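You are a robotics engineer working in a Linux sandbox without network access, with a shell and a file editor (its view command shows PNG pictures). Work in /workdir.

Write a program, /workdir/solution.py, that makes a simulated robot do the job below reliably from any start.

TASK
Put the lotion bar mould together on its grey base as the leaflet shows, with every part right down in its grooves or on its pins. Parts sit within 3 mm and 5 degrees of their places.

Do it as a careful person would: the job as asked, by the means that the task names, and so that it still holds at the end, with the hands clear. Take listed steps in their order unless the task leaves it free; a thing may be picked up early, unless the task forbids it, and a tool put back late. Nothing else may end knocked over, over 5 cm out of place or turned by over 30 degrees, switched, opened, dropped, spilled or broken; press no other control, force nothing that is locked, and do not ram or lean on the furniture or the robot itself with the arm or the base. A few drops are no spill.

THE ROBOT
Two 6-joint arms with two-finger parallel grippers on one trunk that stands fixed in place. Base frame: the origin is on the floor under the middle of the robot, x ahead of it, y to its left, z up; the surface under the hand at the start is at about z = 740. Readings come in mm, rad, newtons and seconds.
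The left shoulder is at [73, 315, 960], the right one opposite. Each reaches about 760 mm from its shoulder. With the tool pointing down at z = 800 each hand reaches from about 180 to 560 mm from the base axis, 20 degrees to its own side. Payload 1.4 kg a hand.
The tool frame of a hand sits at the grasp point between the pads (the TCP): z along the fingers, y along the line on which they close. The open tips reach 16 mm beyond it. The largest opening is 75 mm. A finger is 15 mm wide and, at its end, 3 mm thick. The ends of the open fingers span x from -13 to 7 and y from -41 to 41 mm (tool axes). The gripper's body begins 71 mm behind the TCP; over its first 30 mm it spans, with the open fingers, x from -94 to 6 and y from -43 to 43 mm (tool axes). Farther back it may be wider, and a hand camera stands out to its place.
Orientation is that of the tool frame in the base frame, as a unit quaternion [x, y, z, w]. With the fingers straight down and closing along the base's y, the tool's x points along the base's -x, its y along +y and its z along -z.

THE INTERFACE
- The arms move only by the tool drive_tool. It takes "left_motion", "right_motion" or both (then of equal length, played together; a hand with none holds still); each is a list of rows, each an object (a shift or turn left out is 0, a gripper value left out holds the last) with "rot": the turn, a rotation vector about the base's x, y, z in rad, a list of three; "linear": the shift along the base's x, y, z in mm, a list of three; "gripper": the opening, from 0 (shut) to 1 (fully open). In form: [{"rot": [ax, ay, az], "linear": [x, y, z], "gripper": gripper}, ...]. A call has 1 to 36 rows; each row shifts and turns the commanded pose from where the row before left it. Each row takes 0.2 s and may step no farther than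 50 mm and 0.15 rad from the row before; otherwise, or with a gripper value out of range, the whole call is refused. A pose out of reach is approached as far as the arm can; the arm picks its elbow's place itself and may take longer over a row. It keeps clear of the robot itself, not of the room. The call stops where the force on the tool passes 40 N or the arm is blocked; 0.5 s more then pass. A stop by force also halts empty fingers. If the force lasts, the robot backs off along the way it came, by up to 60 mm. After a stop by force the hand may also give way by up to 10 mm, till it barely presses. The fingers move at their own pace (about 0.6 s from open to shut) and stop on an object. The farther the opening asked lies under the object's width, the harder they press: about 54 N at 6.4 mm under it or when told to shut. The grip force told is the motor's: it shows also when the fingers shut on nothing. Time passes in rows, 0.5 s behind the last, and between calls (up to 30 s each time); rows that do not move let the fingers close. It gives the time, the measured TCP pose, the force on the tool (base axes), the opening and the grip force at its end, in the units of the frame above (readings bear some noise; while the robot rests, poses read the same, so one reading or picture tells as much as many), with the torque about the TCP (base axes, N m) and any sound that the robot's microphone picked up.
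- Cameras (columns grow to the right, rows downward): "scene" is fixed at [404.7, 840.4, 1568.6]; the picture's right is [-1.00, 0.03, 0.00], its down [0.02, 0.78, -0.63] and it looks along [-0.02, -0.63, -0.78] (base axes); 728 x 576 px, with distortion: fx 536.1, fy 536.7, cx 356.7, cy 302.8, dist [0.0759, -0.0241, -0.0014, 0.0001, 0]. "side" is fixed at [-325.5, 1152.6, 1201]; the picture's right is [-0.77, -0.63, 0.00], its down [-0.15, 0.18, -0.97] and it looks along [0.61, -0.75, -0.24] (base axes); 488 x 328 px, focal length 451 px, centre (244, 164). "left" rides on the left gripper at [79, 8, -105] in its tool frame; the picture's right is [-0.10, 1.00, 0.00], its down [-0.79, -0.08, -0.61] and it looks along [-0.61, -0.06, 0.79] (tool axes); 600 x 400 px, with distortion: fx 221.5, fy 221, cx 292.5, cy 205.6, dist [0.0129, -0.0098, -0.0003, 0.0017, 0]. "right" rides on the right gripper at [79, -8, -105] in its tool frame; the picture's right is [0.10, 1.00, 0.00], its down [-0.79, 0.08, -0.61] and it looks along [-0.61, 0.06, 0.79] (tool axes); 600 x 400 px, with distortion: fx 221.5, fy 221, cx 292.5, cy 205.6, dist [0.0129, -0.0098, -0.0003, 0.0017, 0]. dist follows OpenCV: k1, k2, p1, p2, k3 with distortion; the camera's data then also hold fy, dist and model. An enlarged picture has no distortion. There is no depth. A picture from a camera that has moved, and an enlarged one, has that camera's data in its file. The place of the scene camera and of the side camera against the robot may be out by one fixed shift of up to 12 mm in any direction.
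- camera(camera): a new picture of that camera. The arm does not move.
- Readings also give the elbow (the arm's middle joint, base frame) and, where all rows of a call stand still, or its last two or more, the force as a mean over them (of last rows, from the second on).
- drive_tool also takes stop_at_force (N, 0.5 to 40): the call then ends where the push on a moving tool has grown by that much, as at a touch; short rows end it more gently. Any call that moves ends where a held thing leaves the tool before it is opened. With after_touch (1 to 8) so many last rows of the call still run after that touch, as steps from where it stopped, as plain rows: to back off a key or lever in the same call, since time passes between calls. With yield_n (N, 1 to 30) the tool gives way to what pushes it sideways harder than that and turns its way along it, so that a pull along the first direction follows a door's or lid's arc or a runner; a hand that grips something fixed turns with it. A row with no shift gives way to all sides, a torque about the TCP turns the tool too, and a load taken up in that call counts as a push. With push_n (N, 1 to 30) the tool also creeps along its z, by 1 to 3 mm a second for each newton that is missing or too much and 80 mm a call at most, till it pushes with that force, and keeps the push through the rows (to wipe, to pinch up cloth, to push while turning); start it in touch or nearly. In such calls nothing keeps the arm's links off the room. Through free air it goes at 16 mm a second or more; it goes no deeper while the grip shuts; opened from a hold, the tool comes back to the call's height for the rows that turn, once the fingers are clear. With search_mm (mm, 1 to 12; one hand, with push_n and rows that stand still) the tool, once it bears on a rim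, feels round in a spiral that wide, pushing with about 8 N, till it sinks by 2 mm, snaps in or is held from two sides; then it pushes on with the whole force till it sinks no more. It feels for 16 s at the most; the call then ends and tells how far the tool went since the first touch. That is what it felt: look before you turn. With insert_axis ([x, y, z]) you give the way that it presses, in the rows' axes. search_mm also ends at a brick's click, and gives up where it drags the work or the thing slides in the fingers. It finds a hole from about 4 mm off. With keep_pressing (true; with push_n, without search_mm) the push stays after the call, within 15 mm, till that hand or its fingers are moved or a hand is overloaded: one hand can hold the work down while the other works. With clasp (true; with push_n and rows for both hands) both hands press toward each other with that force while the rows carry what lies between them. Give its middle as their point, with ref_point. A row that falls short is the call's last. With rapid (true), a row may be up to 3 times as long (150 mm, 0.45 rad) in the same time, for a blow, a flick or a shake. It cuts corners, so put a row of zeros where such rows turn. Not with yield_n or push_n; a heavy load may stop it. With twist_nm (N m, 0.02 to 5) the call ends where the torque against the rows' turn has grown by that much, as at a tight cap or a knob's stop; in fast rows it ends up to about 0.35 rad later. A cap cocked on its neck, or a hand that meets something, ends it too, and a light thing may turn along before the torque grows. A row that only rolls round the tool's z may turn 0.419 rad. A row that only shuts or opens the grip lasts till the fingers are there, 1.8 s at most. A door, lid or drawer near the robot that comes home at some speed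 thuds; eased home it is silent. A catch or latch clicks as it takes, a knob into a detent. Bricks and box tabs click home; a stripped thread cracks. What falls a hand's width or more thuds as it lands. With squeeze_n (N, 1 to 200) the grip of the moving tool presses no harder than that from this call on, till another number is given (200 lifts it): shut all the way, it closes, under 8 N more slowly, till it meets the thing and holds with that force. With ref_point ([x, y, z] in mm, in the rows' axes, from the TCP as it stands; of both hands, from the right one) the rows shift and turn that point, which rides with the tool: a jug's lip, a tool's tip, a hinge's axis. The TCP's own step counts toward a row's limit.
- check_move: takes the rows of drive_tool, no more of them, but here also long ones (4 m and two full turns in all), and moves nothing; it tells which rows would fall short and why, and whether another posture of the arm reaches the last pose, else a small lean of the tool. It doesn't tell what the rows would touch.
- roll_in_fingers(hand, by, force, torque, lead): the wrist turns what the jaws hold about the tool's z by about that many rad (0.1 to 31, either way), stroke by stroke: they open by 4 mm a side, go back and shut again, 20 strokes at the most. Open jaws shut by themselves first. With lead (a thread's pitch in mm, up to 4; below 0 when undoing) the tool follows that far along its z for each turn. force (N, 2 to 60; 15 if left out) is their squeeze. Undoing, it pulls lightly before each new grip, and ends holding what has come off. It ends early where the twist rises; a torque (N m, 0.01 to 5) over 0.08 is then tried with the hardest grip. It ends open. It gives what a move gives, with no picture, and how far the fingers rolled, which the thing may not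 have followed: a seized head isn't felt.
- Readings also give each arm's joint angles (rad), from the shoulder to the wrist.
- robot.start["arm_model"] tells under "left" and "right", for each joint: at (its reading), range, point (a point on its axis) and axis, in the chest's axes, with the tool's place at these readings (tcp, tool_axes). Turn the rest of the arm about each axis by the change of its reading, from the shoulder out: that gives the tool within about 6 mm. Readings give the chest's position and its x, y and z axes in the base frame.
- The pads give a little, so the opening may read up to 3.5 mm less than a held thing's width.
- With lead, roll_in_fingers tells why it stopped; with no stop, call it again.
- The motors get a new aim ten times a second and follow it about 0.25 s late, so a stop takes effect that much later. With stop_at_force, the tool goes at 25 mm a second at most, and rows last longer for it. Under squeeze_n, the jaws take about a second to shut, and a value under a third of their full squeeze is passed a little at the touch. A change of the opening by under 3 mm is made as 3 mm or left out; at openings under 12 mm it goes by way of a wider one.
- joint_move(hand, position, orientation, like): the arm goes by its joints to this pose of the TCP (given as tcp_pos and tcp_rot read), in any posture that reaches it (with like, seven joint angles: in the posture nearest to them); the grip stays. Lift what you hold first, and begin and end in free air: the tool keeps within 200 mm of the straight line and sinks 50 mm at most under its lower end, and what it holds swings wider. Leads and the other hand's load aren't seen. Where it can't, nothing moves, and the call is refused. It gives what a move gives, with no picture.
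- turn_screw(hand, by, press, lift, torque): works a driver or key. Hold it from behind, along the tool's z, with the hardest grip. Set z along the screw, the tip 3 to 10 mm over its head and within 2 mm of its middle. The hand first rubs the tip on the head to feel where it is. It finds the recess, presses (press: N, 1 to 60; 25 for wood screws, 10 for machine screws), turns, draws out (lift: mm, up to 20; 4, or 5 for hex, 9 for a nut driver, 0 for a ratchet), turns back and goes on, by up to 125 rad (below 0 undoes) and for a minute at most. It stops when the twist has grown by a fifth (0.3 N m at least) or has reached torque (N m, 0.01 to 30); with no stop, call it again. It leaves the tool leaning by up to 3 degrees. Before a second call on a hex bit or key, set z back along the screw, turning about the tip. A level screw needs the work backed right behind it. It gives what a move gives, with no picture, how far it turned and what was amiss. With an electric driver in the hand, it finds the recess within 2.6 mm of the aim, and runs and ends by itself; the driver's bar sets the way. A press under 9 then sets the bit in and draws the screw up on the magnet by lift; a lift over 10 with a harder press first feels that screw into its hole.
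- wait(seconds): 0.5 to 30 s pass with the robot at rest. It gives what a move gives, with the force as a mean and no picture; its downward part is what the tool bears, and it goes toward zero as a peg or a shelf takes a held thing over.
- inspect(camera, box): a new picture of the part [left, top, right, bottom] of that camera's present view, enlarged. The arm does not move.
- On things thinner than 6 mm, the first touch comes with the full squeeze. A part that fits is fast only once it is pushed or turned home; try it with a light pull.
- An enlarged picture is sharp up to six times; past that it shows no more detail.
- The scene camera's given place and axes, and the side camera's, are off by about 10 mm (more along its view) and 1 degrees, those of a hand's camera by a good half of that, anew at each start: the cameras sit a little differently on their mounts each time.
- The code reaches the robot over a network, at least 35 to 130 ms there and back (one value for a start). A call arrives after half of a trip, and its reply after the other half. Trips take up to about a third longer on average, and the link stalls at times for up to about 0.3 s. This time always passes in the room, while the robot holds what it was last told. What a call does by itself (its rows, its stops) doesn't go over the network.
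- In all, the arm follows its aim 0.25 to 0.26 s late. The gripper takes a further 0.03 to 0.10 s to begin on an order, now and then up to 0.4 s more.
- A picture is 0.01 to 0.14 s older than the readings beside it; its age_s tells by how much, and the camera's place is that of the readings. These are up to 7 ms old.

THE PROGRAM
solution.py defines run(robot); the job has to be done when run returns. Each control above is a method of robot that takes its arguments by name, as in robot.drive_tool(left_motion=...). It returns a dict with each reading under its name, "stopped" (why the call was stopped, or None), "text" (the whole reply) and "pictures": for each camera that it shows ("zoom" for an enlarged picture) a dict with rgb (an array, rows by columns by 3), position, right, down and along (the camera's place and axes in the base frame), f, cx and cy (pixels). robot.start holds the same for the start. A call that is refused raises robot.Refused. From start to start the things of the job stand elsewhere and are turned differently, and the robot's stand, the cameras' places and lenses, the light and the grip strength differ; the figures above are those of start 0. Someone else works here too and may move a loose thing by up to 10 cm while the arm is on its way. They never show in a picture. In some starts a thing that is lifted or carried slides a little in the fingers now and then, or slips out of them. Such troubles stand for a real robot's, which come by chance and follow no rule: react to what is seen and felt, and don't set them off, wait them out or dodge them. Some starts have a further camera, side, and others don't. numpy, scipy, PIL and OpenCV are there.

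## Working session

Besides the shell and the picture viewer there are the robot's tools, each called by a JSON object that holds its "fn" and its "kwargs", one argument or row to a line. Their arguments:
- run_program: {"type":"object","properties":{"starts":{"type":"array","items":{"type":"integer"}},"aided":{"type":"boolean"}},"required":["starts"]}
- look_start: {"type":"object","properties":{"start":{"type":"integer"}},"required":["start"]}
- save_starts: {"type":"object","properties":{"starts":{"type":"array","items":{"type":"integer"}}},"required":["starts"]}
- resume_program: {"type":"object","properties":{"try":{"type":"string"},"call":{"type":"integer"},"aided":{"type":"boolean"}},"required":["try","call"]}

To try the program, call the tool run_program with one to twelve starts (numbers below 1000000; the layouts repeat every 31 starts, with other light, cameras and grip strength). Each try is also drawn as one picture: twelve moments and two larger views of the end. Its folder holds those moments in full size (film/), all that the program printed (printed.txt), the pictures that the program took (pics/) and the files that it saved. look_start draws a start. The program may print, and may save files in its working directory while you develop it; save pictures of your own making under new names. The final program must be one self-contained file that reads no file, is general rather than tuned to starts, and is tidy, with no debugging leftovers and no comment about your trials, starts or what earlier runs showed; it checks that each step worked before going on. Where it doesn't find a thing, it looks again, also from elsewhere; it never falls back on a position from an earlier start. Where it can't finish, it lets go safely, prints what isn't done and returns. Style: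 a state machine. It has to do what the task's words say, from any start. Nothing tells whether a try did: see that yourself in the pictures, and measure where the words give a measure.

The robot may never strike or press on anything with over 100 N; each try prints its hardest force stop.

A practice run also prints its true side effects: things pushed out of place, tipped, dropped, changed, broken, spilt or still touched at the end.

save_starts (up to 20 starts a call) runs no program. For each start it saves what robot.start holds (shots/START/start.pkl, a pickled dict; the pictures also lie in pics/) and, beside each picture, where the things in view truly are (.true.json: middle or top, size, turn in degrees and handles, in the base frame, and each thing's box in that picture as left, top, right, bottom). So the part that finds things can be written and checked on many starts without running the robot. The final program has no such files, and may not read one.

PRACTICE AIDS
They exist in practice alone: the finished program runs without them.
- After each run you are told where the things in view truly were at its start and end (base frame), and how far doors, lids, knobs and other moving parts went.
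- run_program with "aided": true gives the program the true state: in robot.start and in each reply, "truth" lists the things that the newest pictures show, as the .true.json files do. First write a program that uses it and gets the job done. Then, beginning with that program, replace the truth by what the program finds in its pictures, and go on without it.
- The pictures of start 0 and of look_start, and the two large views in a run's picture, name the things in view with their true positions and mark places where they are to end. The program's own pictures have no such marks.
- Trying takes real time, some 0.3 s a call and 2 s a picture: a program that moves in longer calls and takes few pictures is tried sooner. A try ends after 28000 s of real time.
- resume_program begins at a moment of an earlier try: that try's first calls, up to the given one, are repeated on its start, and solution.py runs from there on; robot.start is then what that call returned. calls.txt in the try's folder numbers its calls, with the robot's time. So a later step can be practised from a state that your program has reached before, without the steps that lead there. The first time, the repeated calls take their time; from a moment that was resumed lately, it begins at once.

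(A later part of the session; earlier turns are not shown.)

```bash
cd /workdir; cat src/e_arm.py src/f_scene.py src/g_plan.py
```

```text
# ------------------------------------------------------------------ an arm

def camera_pose(picture):
    return pose(picture["position"], turn_of(np.c_[picture["right"], picture["down"], picture["along"]]))


class Arm(Frame):
    """One arm. Its pose is the tool's true one: the reading, corrected by the errors of the joints.

    Of the twelve errors (local), six last and six change with every move. The joints stick,
    so each is aimed past its goal by its dead band, and by what it has lately fallen short.
    """

    LASTING, PASSING = np.full(6, 1.3 * DEG), np.array([0.13, 0.12, 0.12, 0.12, 0.12, 0.1]) * DEG
    DEAD_BAND = np.array([0.2, 0.35, 0.25, 0.25, 0.25, 0.2]) * DEG

    def __init__(self, belief, robot, name):
        super().__init__(belief, None, np.zeros(12), np.r_[self.LASTING, self.PASSING])
        start = robot.start
        self.robot, self.name = robot, name
        self.side = 1 if name == "left" else -1
        chest = pose(start["chest position"], turn_of(np.array(start["chest axes"]).T))
        self.kinematics = Kinematics(start["arm_model"][name], chest)
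        self.joints, self.reading = self.kinematics.home, self.kinematics.tool
        self.aimed, self.shortfall = self.reading, np.zeros(6)
        self.width = self.opening = start[name + "_width"]
        picture = start["pictures"][name]
        self.mount = inverse(self.reading) @ camera_pose(picture)
        self.lens = picture["f"], np.array([picture["cx"], picture["cy"]])
        self.frame_size = np.array(picture["rgb"].shape[1::-1])
        self.camera = Frame(belief, self, self.mount, spread(6, 0.35))
        self.held = None

    def true_joints(self):
        return self.joints + self.local[:6] + self.local[6:]

    def pose(self):
        return self.kinematics.forward(self.true_joints())[0] @ inverse(
            self.kinematics.forward(self.joints)[0]) @ self.reading

    def jacobian(self):
        result = np.zeros((6, len(self.belief.covariance)))
        result[:, self.columns] = np.tile(self.kinematics.forward(self.true_joints())[1], 2)
        return result

    def correct(self, step):
        self.local = self.local + step

    def picture(self, region=None):
        region = [0, 0, *self.frame_size] if region is None else region
        picture = self.robot.inspect(camera=self.name, box=[float(v) for v in region])["pictures"]["zoom"]
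        self.reading = camera_pose(picture) @ inverse(self.mount)
        return View(picture)

    def region_around(self, points):
        """The part of the camera's frame that shows these points of the world."""
        pixels = to_pixels(apply(inverse(self.camera.pose()), points), *self.lens)
        low, high = np.clip([pixels.min(0) - 15, pixels.max(0) + 15], 0, self.frame_size)
        half = self.frame_size / 2 * np.clip(((high - low) / self.frame_size).max(), 0.3, 0.6)
        middle = np.clip((low + high) / 2, half, self.frame_size - half)
        return np.r_[middle - half, middle + half]

    def solve(self, tool):
        joints = self.kinematics.solve(tool)
        if self.kinematics.margin(joints) < -4:
            raise Trouble(f"the {self.name} hand cannot reach there")
        return joints

    def rows_along(self, path, opening=None):
        """Rows that take the true joint angles through those of the path, one row for each."""
        here = self.kinematics.solve(self.pose())
        here = self.true_joints() if here is None else here
        low, high = self.kinematics.limits.T + np.array([[0.01], [-0.01]])
        low[2] = self.kinematics.straight + 0.15
        rows, before, lead = [], here, np.zeros(6)
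        for joints in path:
            if abs(joints - before).max() > 1e-9:
                lead = self.DEAD_BAND * np.clip((joints - before) / (0.06 * DEG), -1, 1)
            self.goal = self.joints + joints - here
            aim = self.kinematics.forward(np.clip(self.goal + self.shortfall + lead, low, high))[0]
            step, turn = aim[:3, 3] - self.aimed[:3, 3], turn_of(aim @ inverse(self.aimed))
            pieces = int(max(np.linalg.norm(step) / 49, np.linalg.norm(turn) / 0.148)) + 1
            rows += [{"linear": list(step / pieces), "rot": list(turn / pieces)}] * pieces
            self.aimed, before = aim, joints
        if opening is not None:
            self.opening = opening
            rows[0] = {**rows[0], "gripper": opening / FULL_OPENING}
        return rows

    def grip(self, opening, **options):
        """Move the fingers alone."""
        self.opening = opening
        reply = self.robot.drive_tool(**{self.name + "_motion": [{"gripper": opening / FULL_OPENING}]}, **options)
        self.note(reply)

    def note(self, reply):
        """Take in the readings after a move."""
        joints = np.array(reply[self.name + "_joint angles"])[Kinematics.JOINTS]
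        travel = abs(joints - self.joints).max()
        self.joints, self.width = joints, reply[self.name + "_width"]
        *vector, scalar = reply[self.name + "_tcp_rot"]
        sine = np.linalg.norm(vector)
        self.reading = pose(reply[self.name + "_tcp_pos"], np.array(vector) / sine * 2 * np.arctan2(sine, scalar))
        self.belief.loosen(self.columns[:6], np.full(6, 0.15 * DEG * travel))
        self.local[:6] += 0.3 * self.local[6:]
        self.local[6:] = 0
        self.belief.reset(self.columns[6:], self.PASSING)
        return travel


def drive(rows_by_arm, free=True):
    """Play rows on one arm or both. Only a move through free air tells what the joints fall short by."""
    robot = next(iter(rows_by_arm)).robot
    length = max(map(len, rows_by_arm.values()))
    for first in range(0, length, 36):
        reply = robot.drive_tool(**{arm.name + "_motion": (rows + [{"linear": [0, 0, 0]}] * length)[:length][first:first + 36]
                                    for arm, rows in rows_by_arm.items()})
        if reply["stopped"]:
            break
    for arm in rows_by_arm:
        travel = arm.note(reply)
        if reply["stopped"]:
            arm.aimed = arm.reading
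        elif free:
            arm.shortfall += (1.0 if travel > 3 * DEG else 0.6) * (arm.goal - arm.joints)
    if reply["stopped"]:
        raise Trouble(f"the move was stopped: {reply['stopped']}")


# ------------------------------------------------------------------ searching a picture for a shape

def edge_field(view, explained):
    """Blurred, doubled edge directions (cos, sin), without the edges that known things explain."""
    image = view.image.astype(np.uint8)
    across, down = (cv2.Sobel(view.image, cv2.CV_32F, *order) / 8 for order in ((1, 0), (0, 1)))
    cosine, sine = (across ** 2 - down ** 2).sum(2), 2 * (across * down).sum(2)
    power = np.hypot(cosine, sine)
    edges = cv2.Canny(image, 10, 20, L2gradient=True) * (view.covered == 0)
    for pixel, normal in explained:
        along = 4 * normal[::-1] * (1, -1)
        cv2.line(edges, (pixel - along).round().astype(int), (pixel + along).round().astype(int), 0, 3)
    grain = cv2.medianBlur((60 * np.sqrt(power).clip(0, 4)).astype(np.uint8), 13) / 60
    clearness = np.clip(np.sqrt(power) / (1.5 + 2.5 * grain) - 0.6, 0, 1)
    field = np.dstack([cosine, sine]) * ((edges > 0) * clearness / (power + 1e-3))[..., None]
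    field = cv2.GaussianBlur(field, (0, 0), 2.5) * 6
    return (field / np.maximum(1, np.linalg.norm(field, axis=2))[..., None]).astype(np.float32)


def merit_of_places(view, field, shape, attitude, origins, to_camera):
    """How well the field shows the shape, in one attitude, at each of many origins."""
    lengths = np.linalg.norm(shape.edges[:, 1] - shape.edges[:, 0], axis=1)
    marks = (np.arange(110) + 0.5) * lengths.sum() / 110
    edge = np.searchsorted(np.cumsum(lengths), marks)
    tangents = (shape.edges[edge, 1] - shape.edges[edge, 0]) / lengths[edge, None]
    points = shape.edges[edge, 1] - tangents * (np.cumsum(lengths)[edge] - marks)[:, None]
    turn = (to_camera @ attitude)[:3, :3]
    origins = apply(to_camera, origins + attitude[:3, 3])
    eyes = -origins @ turn
    on_faces = np.c_[points < shape.low + 1, points > shape.high - 1].astype(np.float32)
    facing = np.c_[eyes < shape.low, eyes > shape.high].astype(np.float32) @ on_faces.T > 0
    (x, y, z), (tx, ty, tz) = (origins.T[:, :, None].astype(np.float32) + (turn @ points.T)[:, None].astype(np.float32),
                               (turn @ tangents.T).astype(np.float32))
    x, y = x / np.maximum(z, 1), y / np.maximum(z, 1)
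    columns, rows = (v * np.float32(view.focal) + np.float32(c) for v, c in zip((x, y), view.centre))
    found = cv2.remap(field, columns, rows, cv2.INTER_NEAREST)
    u, v = tx - x * tz, ty - y * tz
    agreement = (found[..., 0] * (v * v - u * u) - found[..., 1] * 2 * u * v) / (u * u + v * v + 0.05)
    return (agreement * facing).sum(1) / np.sqrt(facing.sum(1) + 1)


def likely_places(view, field, shape, attitudes, spots, to_camera, rest_height, count):
    """The best few distinct poses among all attitudes at all spots (x, y)."""
    found = []
    for attitude in attitudes:
        origins = np.c_[spots, rest_height(attitude, spots)]
        merit = merit_of_places(view, field, shape, attitude, origins, to_camera)
        found += [(merit[k], shift(*origins[k]) @ attitude) for k in np.argsort(-merit)[:12]]
    places = []
    for _, place in sorted(found, key=lambda entry: -entry[0]):
        if all(abs(apply(place, shape.corners) - apply(other, shape.corners)).max() > 14 for other in places):
            places.append(place)
        if len(places) == count:
            break
    return places


def grid(xs, ys):
    return np.stack(np.meshgrid(xs, ys), -1).reshape(-1, 2).astype(float)


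# ------------------------------------------------------------------ the scene

def distance_to(shape, place, points):
    """The least distance from some points to a solid."""
    local = apply(inverse(place), points)
    rough = np.linalg.norm(np.maximum(np.maximum(shape.low - local, local - shape.high), 0), axis=1)
    if rough.min() > 15:
        return rough.min()
    local = local[rough <= 15, None]
    outside = np.maximum(np.maximum(shape.boxes[:, 0] - local, local - shape.boxes[:, 1]), 0)
    return min(15, np.linalg.norm(outside, axis=2).min())


class Scene:
    """The board, the base and the fourteen parts, as the hand cameras have seen them."""

    LEAFLET = Shape("leaflet", [], [box((200 + 0.25 * z, 450), (-230, 200), (z - 20, z + 30)) for z in range(0, 300, 50)])

    def __init__(self, belief):
        self.belief = belief
        self.board = Body(belief, BOARD, None, np.eye(4), np.zeros(6))
        self.base = Body(belief, BASE, self.board, np.eye(4), spread((1, 1, 0.05), (0.02, 0.02, 0.5)))
        self.parts = [Body(belief, shape, self.board, place, spread((0.7, 0.7, 0.1), (0.3, 0.1, 0.5)))
                      for shape, place in STOWED]
        self.views, self.latest = [], None

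    def bodies(self):
        return [self.base, self.board] + [part for part in self.parts if not part.lost]

    def on_board(self, place):
        return inverse(self.board.pose()) @ place

    def photograph(self, arm, focus=None):
        self.views = [arm.picture()]
        if focus is not None:
            self.views.append(arm.picture(arm.region_around(focus)))
        for view in self.views:
            view.cover([apply(inverse(arm.camera.local), piece) for piece in gripper_pieces(arm.width)])

    def fit(self, arm):
        """Fit the scene to the latest pictures; tells whether they bear out board and base."""
        bodies = [body for body in self.bodies() if body.parent is arm or not isinstance(body.parent, Arm)]
        anchors = bodies[:2] + [body for body in bodies[2:] if body.parent is not arm
                                and (body.deviations() < spread(1.5, 1.5)).all()]
        self.latest = Fit(self.belief, arm.camera, self.views, bodies)
        self.latest.run(anchors)
        shown = self.base.shown + self.board.shown
        return shown > 30 and (self.base.shown * self.base.match + self.board.shown * self.board.match) > 0.4 * shown

    def look(self, arm, focus=None):
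        """Take pictures, an enlarged one around the focus too, and update all that they show."""
        self.photograph(arm, focus)
        for body in [self.base] + self.parts:
            body.loosen(0.03, 0.02)
        before = self.belief.save()
        for doubt in (0, 0.5, 1.0):
            self.belief.loosen(arm.columns[6:], np.full(6, doubt * DEG))
            if self.fit(arm):
                return
            self.belief.restore(before)
        raise Trouble("the pictures do not match the kit")

    def calibrate(self, arm):
        """Find how the camera sits on the hand from its picture of the open fingers."""
        fingers = Body(self.belief, finger_outline(arm.width), arm, np.eye(4), spread(0.05, 0.03))
        before = self.belief.save()
        Fit(self.belief, arm.camera, [arm.picture(arm.frame_size[[0, 1, 0, 1]] * (0.2, 0.3, 0.8, 0.9))],
            [fingers]).run([fingers])
        if fingers.match < 0.75:
            self.belief.restore(before)
        return fingers.match >= 0.75

    def find_kit(self, arm, table_height):
        """Find the base, and by it the board, in a picture from above."""
        self.photograph(arm)
        view, before = self.views[0], self.belief.save()
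        places = likely_places(view, edge_field(view, []), BASE, [turned(z=a) for a in range(-32, 33, 4)],
                               grid(np.arange(300, 720, 5), np.arange(-350, 350, 5)), inverse(arm.camera.pose()),
                               lambda _, spots: np.full(len(spots), table_height + BOARD_HEIGHT), 4)
        for place in places:
            self.board.put(None, place, (12, 12, 4), (0.1, 0.1, 2.5))
            if self.fit(arm) and self.base.match > 0.55 and self.board.confirmed():
                return True
            self.belief.restore(before)
        return False

    def height_map(self, without):
        """The height above the board of whatever is uppermost, as a function of spots (x, y)."""
        corner, heights = np.array([-500, -750]), np.full((750, 500), -BOARD_HEIGHT, np.float32)
        solids = [apply(self.on_board(body.pose()), list(itertools.product(*solid.T))) for body in self.bodies()
                  if body is not without and not isinstance(body.parent, Arm) for solid in body.shape.boxes]
        for solid in sorted(solids, key=lambda points: points[:, 2].max()):
            outline = cv2.convexHull(((solid[:, :2] - corner) / 2).round().astype(np.int32))
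            cv2.fillConvexPoly(heights, outline, solid[:, 2].max())
        return lambda spots: heights[tuple(np.clip((spots - corner) / 2 + 0.5, 0, (499, 749)).astype(int).T[::-1])]

    def find(self, part, arm, attitudes, around, reach):
        """Search the latest pictures for a lost part that rests within reach of a spot on the board."""
        view, samples, shape = self.views[0], self.latest.samples[0], part.shape
        known = np.array([body.confirmed() for body in self.latest.bodies])[samples.owner]
        field = edge_field(view, zip(samples.pixels[known], samples.normals[known]))
        spots = around + grid(*[np.arange(-reach, reach + 1, 4)] * 2)
        to_camera = inverse(self.on_board(arm.camera.pose()))
        spots = spots[view.shows(apply(to_camera, np.c_[spots, np.full(len(spots), 25)])) & (spots[:, 0] < 200)]
        height_at = self.height_map(part)

        def rest_height(attitude, spots):
            middles = apply(attitude, shape.middle * (1, 1, 1) + np.outer((-0.3, 0, 0.3), shape.high * (1, 0, 0)))
            return np.median([height_at(spots + middle[:2]) for middle in middles], 0) - apply(attitude, shape.corners)[:, 2].min()

        before, best = self.belief.save(), (0, None)
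        part.lost = False
        for place in likely_places(view, field, shape, attitudes, spots, to_camera, rest_height, 8) if len(spots) else []:
            part.put(self.board, place, 2.5, 2.5)
            if self.fit(arm) and part.shown > 20 and part.match > max(best[0], 0.5):
                best = part.match, part.local
            self.belief.restore(before)
        part.lost = best[1] is None
        if not part.lost:
            part.put(self.board, best[1], 2, 2)
        self.fit(arm)
        return not part.lost

    def clearance(self, points, without=()):
        """The least distance from some points to the table, the leaflet and the things on the board."""
        board = self.board.pose()
        gaps = [apply(inverse(board), points)[:, 2].min() + BOARD_HEIGHT, distance_to(self.LEAFLET, board, points)]
        return min(gaps + [distance_to(body.shape, body.pose(), points) for body in self.bodies()
                           if body not in without and not isinstance(body.parent, Arm)])


# ------------------------------------------------------------------ planning a transfer

CARRY_HEIGHT = 92.0
# For each shape: the height of the fingertips on the part, and where along it they may take hold.
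GRIP_HEIGHT = {POST: 33.0, WALL: 22.0, TEAL: 25.0, PINK: 27.0, BAR: 1.8}
GRIP_SPOTS = {POST: (-2.0,), WALL: (-14, -40, -58, 2), TEAL: (-14, -40, -58, 2), PINK: (-12, -5, -60),
              BAR: (-14, -40, 2)}
LEANS = (12, 18, 24, 29, 5, -3, -12)

Transfer = namedtuple("Transfer", "cost arm part relabel grasp opening goal")


def tool_at_tip(tip, lean):
    """The tool with its fingertips at a frame, leaning by so many degrees to point along its x."""
    return tip @ turned(y=180 - lean) @ shift(-1.8, 0, -FINGERTIP)


def tip_of(tool):
    return apply(tool, (1.8, 0, FINGERTIP))


def thickness(shape):
    return 2 * shape.high[1]


def gripper_points(arm, width):
    """Points all over the fingers, the gripper's underside and the camera."""
    points = [arm.camera.local[:3, 3] + 15 * np.array(list(itertools.product((-1, 0, 1), repeat=3))),
              np.array(list(itertools.product(range(-94, 9, 10), range(-50, 51, 10), (-54,))))]
    for z in np.arange(FINGERTIP, -55, -4):
        back, inner, outer = (np.interp(-z, -FINGER[:, 0], column) for column in FINGER.T[1:])
        xs = np.linspace(back, FINGER_FRONT, int((FINGER_FRONT - back) / 4) + 2)
        points.append([(x, side * (width / 2 + y), z) for x in xs for y in (inner, outer) for side in (-1, 1)])
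    return np.concatenate(points)


def strain(arm, tools):
    """A cost that grows as the poses come near the limits of the arm."""
    margin = min(arm.kinematics.margin(arm.kinematics.solve(tool)) for tool in tools)
    return np.inf if margin < 1 else max(0.0, 20 - margin) ** 2 / 12


class Planner:
    """Chooses hand, part and grasp so that both ends of a transfer are in reach and clear."""

    def __init__(self, scene, arms):
        self.scene, self.arms = scene, arms
        self.known, self.clouds = {}, {}

    def _end(self, arm, part, place, grasp, opening):
        """The cost of holding a part at a place, and the turn of the part's axes that goes with it."""
        key = arm, place.tobytes(), grasp.tobytes(), opening
            if (arm, opening) not in self.clouds:
                self.clouds[arm, opening] = gripper_points(arm, opening)
            lift = shift(z=CARRY_HEIGHT - self.scene.on_board(place)[2, 3])
            self.known[key] = np.inf, None
            for relabel in part.shape.symmetries:
                tool = place @ relabel @ grasp
                cost = strain(arm, (tool, lift @ tool))
                if cost < self.known[key][0]:
                    points = apply(tool, self.clouds[arm, opening])
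                    gap = self.scene.clearance(np.r_[points, points + (0, 0, 12)], [part])
                    cost += np.inf if gap < 1.5 else max(0.0, 6 - gap) ** 2
                    self.known[key] = min(self.known[key], (cost, relabel), key=lambda entry: entry[0])

    def direct(self, part, start, goal):
        """The best way to bring a part from start to goal (poses in the world) with one grasp."""
        shape, best = part.shape, Transfer(np.inf, *[None] * 6)
        for arm, spot, lean, play in itertools.product(self.arms, GRIP_SPOTS[shape], LEANS, (14, 8)):
            grasp = tool_at_tip(shift(spot, 0, GRIP_HEIGHT[shape]), lean)
            cost = 0.1 * abs(spot - GRIP_SPOTS[shape][0]) + 0.012 * (lean - LEANS[0]) ** 2 + 0.5 * (14 - play)
            if cost < best.cost:
                put, goal_turn = self._end(arm, part, goal, grasp, thickness(shape) + 8)
                if cost + put < best.cost:
                    take, relabel = self._end(arm, part, start, grasp, thickness(shape) + play)
                    if cost + put + take < best.cost:
                        best = Transfer(cost + put + take, arm, part, relabel, grasp, thickness(shape) + play,
                                        inverse(self.scene.base.pose()) @ goal @ goal_turn)
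        return best

    def rests(self, part):
        """Free places on the base, or across the mould, where a part can wait for another grasp."""
        shape, base = part.shape, self.scene.base.pose()
        if shape is BAR:
            places = [shift(x, 0, RIM) @ ACROSS for x in (-48, 0, 48)]
        elif shape in (POST, WALL):
            places = [shift(x, y, BASE_TOP) @ turned(z=heading) for x in (-40, 10) for y in (-45, 0, 45)
                      for heading in ((0, 45) if shape is POST else (0, 45, 90, 135))]
        else:
            return []
        samples = np.array(list(itertools.product(np.linspace(shape.low[0], shape.high[0], 30),
                                                  (shape.low[1], shape.high[1]), (9.0, shape.high[2]))))
        return [base @ place for place in places if self.scene.clearance(apply(base @ place, samples), [part]) > 8]

    def towards(self, parts, seat):
        """The next transfer that gets one of the parts to a seat, and the cost of all the way there."""
        goal = self.scene.base.pose() @ seat
        best = min((self.direct(part, part.pose(), goal) for part in parts), key=lambda plan: plan.cost)
        total, detour = best.cost, 22
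        for rest in self.rests(parts[0]) if total > detour else []:
            onward = self.direct(parts[0], rest, goal).cost + detour
            for part in parts if onward < total else []:
                first = self.direct(part, part.pose(), rest)
                if first.cost + onward < total:
                    best, total = first, first.cost + onward
        return best, total

    def choose(self, parts, seats):
        """The next transfer; the hardest seat goes first, while there is most choice and room."""
        self.known, self.clouds = {}, {}
        plans = [self.towards(parts, seat) for seat in seats]
        plans = [plan for plan in plans if plan[1] < np.inf]
        if not plans:
            raise Trouble(f"no grasp brings a {parts[0].shape.name} to its seat")
        return max(plans, key=lambda plan: plan[1])[0]
```

View /workdir/start0/pics/000_scene.png

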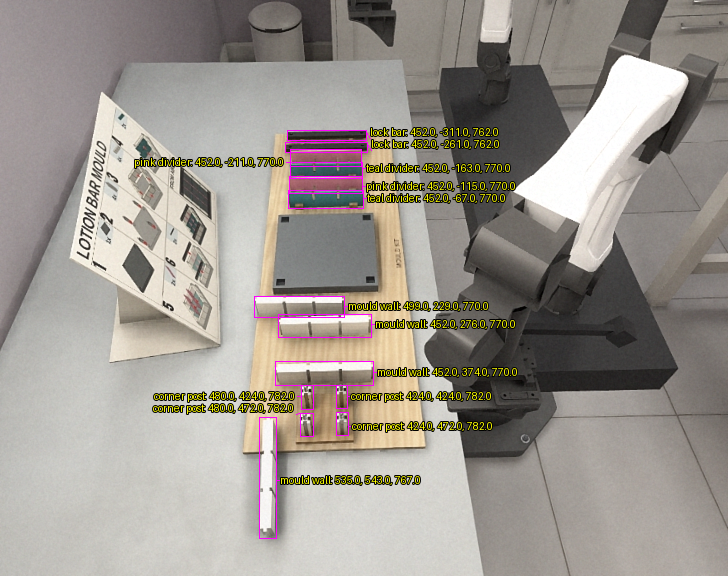

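```bash
cd /workdir; cat dev/dbg.py dev/build.py dev/t_plan.py dev/t_seq.py; cat solution.py; cat dev/dl.py; ls pics | head -50; ls runs
```

```text
import os; os.environ.setdefault('OMP_NUM_THREADS','1'); os.environ.setdefault('OPENBLAS_NUM_THREADS','1')
import numpy as np, cv2, pickle, time
cv2.setNumThreads(1)
from PIL import Image
np.set_printoptions(precision=2,suppress=True,linewidth=220)
def und(p):
    if 'dist' not in p: return p
    p=dict(p); K=np.array([[p['f'],0,p['cx']-.5],[0,p['fy'],p['cy']-.5],[0,0,1]]); K2=K.copy(); K2[1,1]=p['f']
    p['rgb']=cv2.undistort(np.ascontiguousarray(p['rgb']),K,np.array(p['dist'],float),None,K2); return p
def overlay(fit,k=1.5):
    import prog
    out=[]
    for s in fit.samples:
        im=cv2.resize(s.view.image.astype(np.uint8)[:396],None,fx=k,fy=k,interpolation=cv2.INTER_CUBIC)
        c=s.contrast(8); o,h=prog.nearest_peaks(c[:,5:12]); ok=(abs(o)<1.2)&(h>np.minimum(1.5+2.5*np.median(c,1),11))
        for u,n,g,w in zip((s.pixels+.5)*k-.5,s.normals,ok,s.weights):
            t=n[::-1]*(1,-1)*1.2; cv2.line(im,tuple(((u-t)*8).round().astype(int)),tuple(((u+t)*8).round().astype(int)),(0,0,255) if w<1 else (0,190,0) if g else (255,0,0),1,cv2.LINE_8,3)
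        out.append(im)
    return out
def sheet(ims,cols,name='/workdir/pics/m0.png'):
    h=max(i.shape[0] for i in ims); w=max(i.shape[1] for i in ims); W=np.zeros((h*(-(-len(ims)//cols)),w*cols,3),np.uint8)
    for k,i in enumerate(ims): W[k//cols*h:k//cols*h+i.shape[0],k%cols*w:k%cols*w+i.shape[1]]=i
    Image.fromarray(W).save(name)
def grades(S): return ' '.join('%s%.2f/%d'%(b.shape.name[0]+b.shape.name[-1],b.match,b.shown) for b in S.latest.bodies if b.shown>=10)
import glob
def source(): return ''.join(open(f).read() for f in sorted(glob.glob('/workdir/src/[a-z]_*.py')))
if __name__=='__main__': open('/workdir/dev/prog.py','w').write(source())
from dbg import *
from prog import *
import json,sys
class R: pass
for s in ([int(a) for a in sys.argv[1:]] or range(31)):
    r=R(); r.start=pickle.load(open(f'/workdir/shots/{s}/start.pkl','rb')); b=Belief(); A=[Arm(b,r,h) for h in('left','right')]; S=Scene(b); seen={}
    for c in ['scene','left','right','side']:
        for th in json.load(open(f'../shots/{s}/pics/000_{c}.true.json'))['things']: seen[(th['name'],tuple(th.get('centre',th.get('top',[]))))]=th
    td=[k[1] for k in seen if k[0]=='teal divider']; bx,by=td[0][0],max(t[1] for t in td)+147
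    S.board.local=shift(bx,by,749)
    for p,th in zip([p for p in S.parts if p.shape is WALL],[t for k,t in seen.items() if k[0]=='mould wall']): p.local=shift(th['centre'][0]-bx,th['centre'][1]-by,th['centre'][2]-770)@turned(z=th['yaw'])
    S.base.local=shift(max(-125,390-bx)); P=Planner(S,A); out=[]; t=time.time()
    try:
      for shape,seats in STEPS:
        parts=[p for p in S.parts if p.shape is shape]; seats=list(seats); out.append('|')
        while seats:
            T=P.choose(parts,seats); g=inverse(turned(y=180))@T.grasp; T.part.put(S.base,T.goal,1,1)
            k=[i for i,x in enumerate(seats) if abs(x[:3,3]-T.goal[:3,3]).max()<1]
            out.append('%s%s%d/%d%s=%d'%('' if k else '*',T.arm.name[0].upper(),round(tip_of(T.grasp)[0]),round(-turn_of(g)[1]/DEG),'n' if T.opening-thickness(shape)<10 else '',T.cost))
            if k: seats.pop(k[0]); parts.remove(T.part)
            if len(out)>35: raise Trouble('loop')
    except Trouble as e: out.append(str(e))
    print(s,int(bx),int(by),' '.join(out),'t%.0f'%(time.time()-t),flush=True)
from dbg import *
from prog import *
import sys
class R:
    def inspect(s,**k): return {'pictures':{'zoom':s.pic}}
rng=np.random.default_rng(0); T={};F={}
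for s,o in ((4,(502,80)),(10,(502,30)),(15,(452,130))):
    L=pickle.load(open(f'../runs/007_start{s}/log.pkl','rb')); r=R(); r.start=L[0][2]; b=Belief(); A={h:Arm(b,r,h) for h in('left','right')}; S=Scene(b)
    for h in A: r.pic=und(r.start['pictures'][h]); S.calibrate(A[h])
    S.board.put(None,shift(o[0]+4,o[1]-5,749),(10,10,4),(.1,.1,2.5)); E={'big':[],'small':[]}; tt=[]
    for n,k,rep in L[1:]:
        if n=='drive_tool': last=rep
        if n=='camera':
            a=A[k['camera']]; a.note(last); r.pic=und(rep['pictures'][a.name]); a.picture(); p0=S.on_board(a.pose()); t=time.time()
            try: S.look(a)
            except Trouble: print(s,'fail',grades(S)); continue
            tt.append(time.time()-t); E[rep['tag'][0]].append(S.on_board(a.pose())[:3,3]-p0[:3,3])
            if rep['tag'][0]=='big':
                for x in S.latest.bodies:
                    if x.shown>=15: T.setdefault(x.shape.name,[]).append(x.match)
                c=[x for x in S.parts if x.shown>=15]
                if c:
                    x=c[rng.integers(len(c))]; sv=b.save(); an=rng.uniform(0,6.28); x.put(S.board,shift(20*np.cos(an),20*np.sin(an))@x.local@turned(z=rng.normal(0,20)),2.5,2.5); S.fit(a)
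                    if x.shown>=15: F.setdefault(x.shape.name,[]).append(x.match)
                    b.restore(sv)
    print(s,S.board.local[:3,3],heading_of(S.board.local),'t',np.mean(tt),'big',np.std(E['big'][4:24]+E['big'][28:],0),'small',np.std(E['small'],0))
    for a in A.values(): print('   ',a.local[:6]/DEG,a.camera.local[:3,3]-a.mount[:3,3])
    print('   parts off',np.array([p.local[:3,3]-q[:3,3] for p,(_,q) in zip(S.parts,STOWED)]).T.round(1).tolist())
for k in T: print(k,len(T[k]),np.percentile(T[k],[0,5,25,50]),'false',len(F.get(k,[])),np.percentile(F.get(k,[0]),[50,90,100]))
import sys; sys.path.insert(0,'/workdir/dev')
from dl import *
def run(robot):
    rb=Rec(robot)
    try:
        for h,sy in (('left',1),('right',-1)):
            A=Arm(rb,h)
            A.go((330,sy*150,960),DOWN,g=1,hold=2); rb.tag=('survey',h); rb.camera(camera=h)
            for b in ([0,0,600,400],[60,0,540,320],[120,0,480,240],[0,0,600,200]): rb.inspect(camera=h,box=b)
            A.go((400,sy*640,840),Rz(sy*30)@DOWN,g=1,hold=2)
            for g in (1,.7,.45,.22,.06):
                A.go(A.p,g=g,hold=4); rb.tag=('finger',h,rb.last[h+'_width']); rb.camera(camera=h); rb.inspect(camera=h,box=[120,140,480,380])
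            A.go((300,sy*550,960),g=1)
    finally: rb.save()
import numpy as np, pickle, time
from scipy.spatial.transform import Rotation as Rot
np.set_printoptions(precision=2,suppress=True,linewidth=200)
def rv(v): return Rot.from_rotvec(v).as_matrix()
def lg(R): return Rot.from_matrix(R).as_rotvec()
def Rz(d): return rv([0,0,np.radians(d)])
def Ry(d): return rv([0,np.radians(d),0])
def Rx(d): return rv([np.radians(d),0,0])
DOWN=np.diag([-1.,1,-1])
class Rec:
    def __init__(s,robot): s.r=robot; s.start=robot.start; s.log=[('start',{},robot.start)]; s.last=robot.start; s.tag=None
    def __getattr__(s,n):
        f=getattr(s.r,n)
        def g(**k):
            r=f(**k); r['tag']=s.tag; s.log.append((n,k,r))
            if 'left_tcp_pos' in r: s.last=r
            return r
        return g
    def save(s): pickle.dump(s.log,open('log.pkl','wb'))
class Arm:
    def __init__(s,rb,h):
        s.rb=rb;s.h=h;s.p,s.R=s.meas()
    def meas(s):
        r=s.rb.last; return np.array(r[s.h+'_tcp_pos']),Rot.from_quat(r[s.h+'_tcp_rot']).as_matrix()
    def go(s,p,R=None,g=None,v=30,w=0.12,hold=0,**kw):
        p=np.array(p,float); R=s.R if R is None else R
        d=p-s.p; a=lg(R@s.R.T); n=int(max(1,np.ceil(np.linalg.norm(d)/v),np.ceil(np.linalg.norm(a)/w)))
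        row={'linear':list(d/n),'rot':list(a/n)}
        if g is not None: row['gripper']=g
        rows=[row]*n+[{'linear':[0,0,0]}]*hold
        while rows:
            r=s.rb.drive_tool(**{s.h+'_motion':rows[:36]},**kw); rows=rows[36:]
            if r['stopped']: break
        if r['stopped']: print('STOP',r['stopped']); s.p,s.R=s.meas()
        else: s.p,s.R=p,R
        return r
    def show(s,t=''):
        p,R=s.meas(); r=s.rb.last
        print(t,s.h,'t',r['t'],'pos',p,'err',p-s.p,np.degrees(lg(R@s.R.T)),'F',r[s.h+'_ft_force'],'w',r[s.h+'_width'],r[s.h+'_grip_force'])
m0.png
m1.png
m2.png
m3.png
002_start1
004_start1
005_start1
006_start7
007_start10
007_start15
007_start4
008_start10
008_start4
009_start4
010_start0
010_start1
010_start10
010_start4
```

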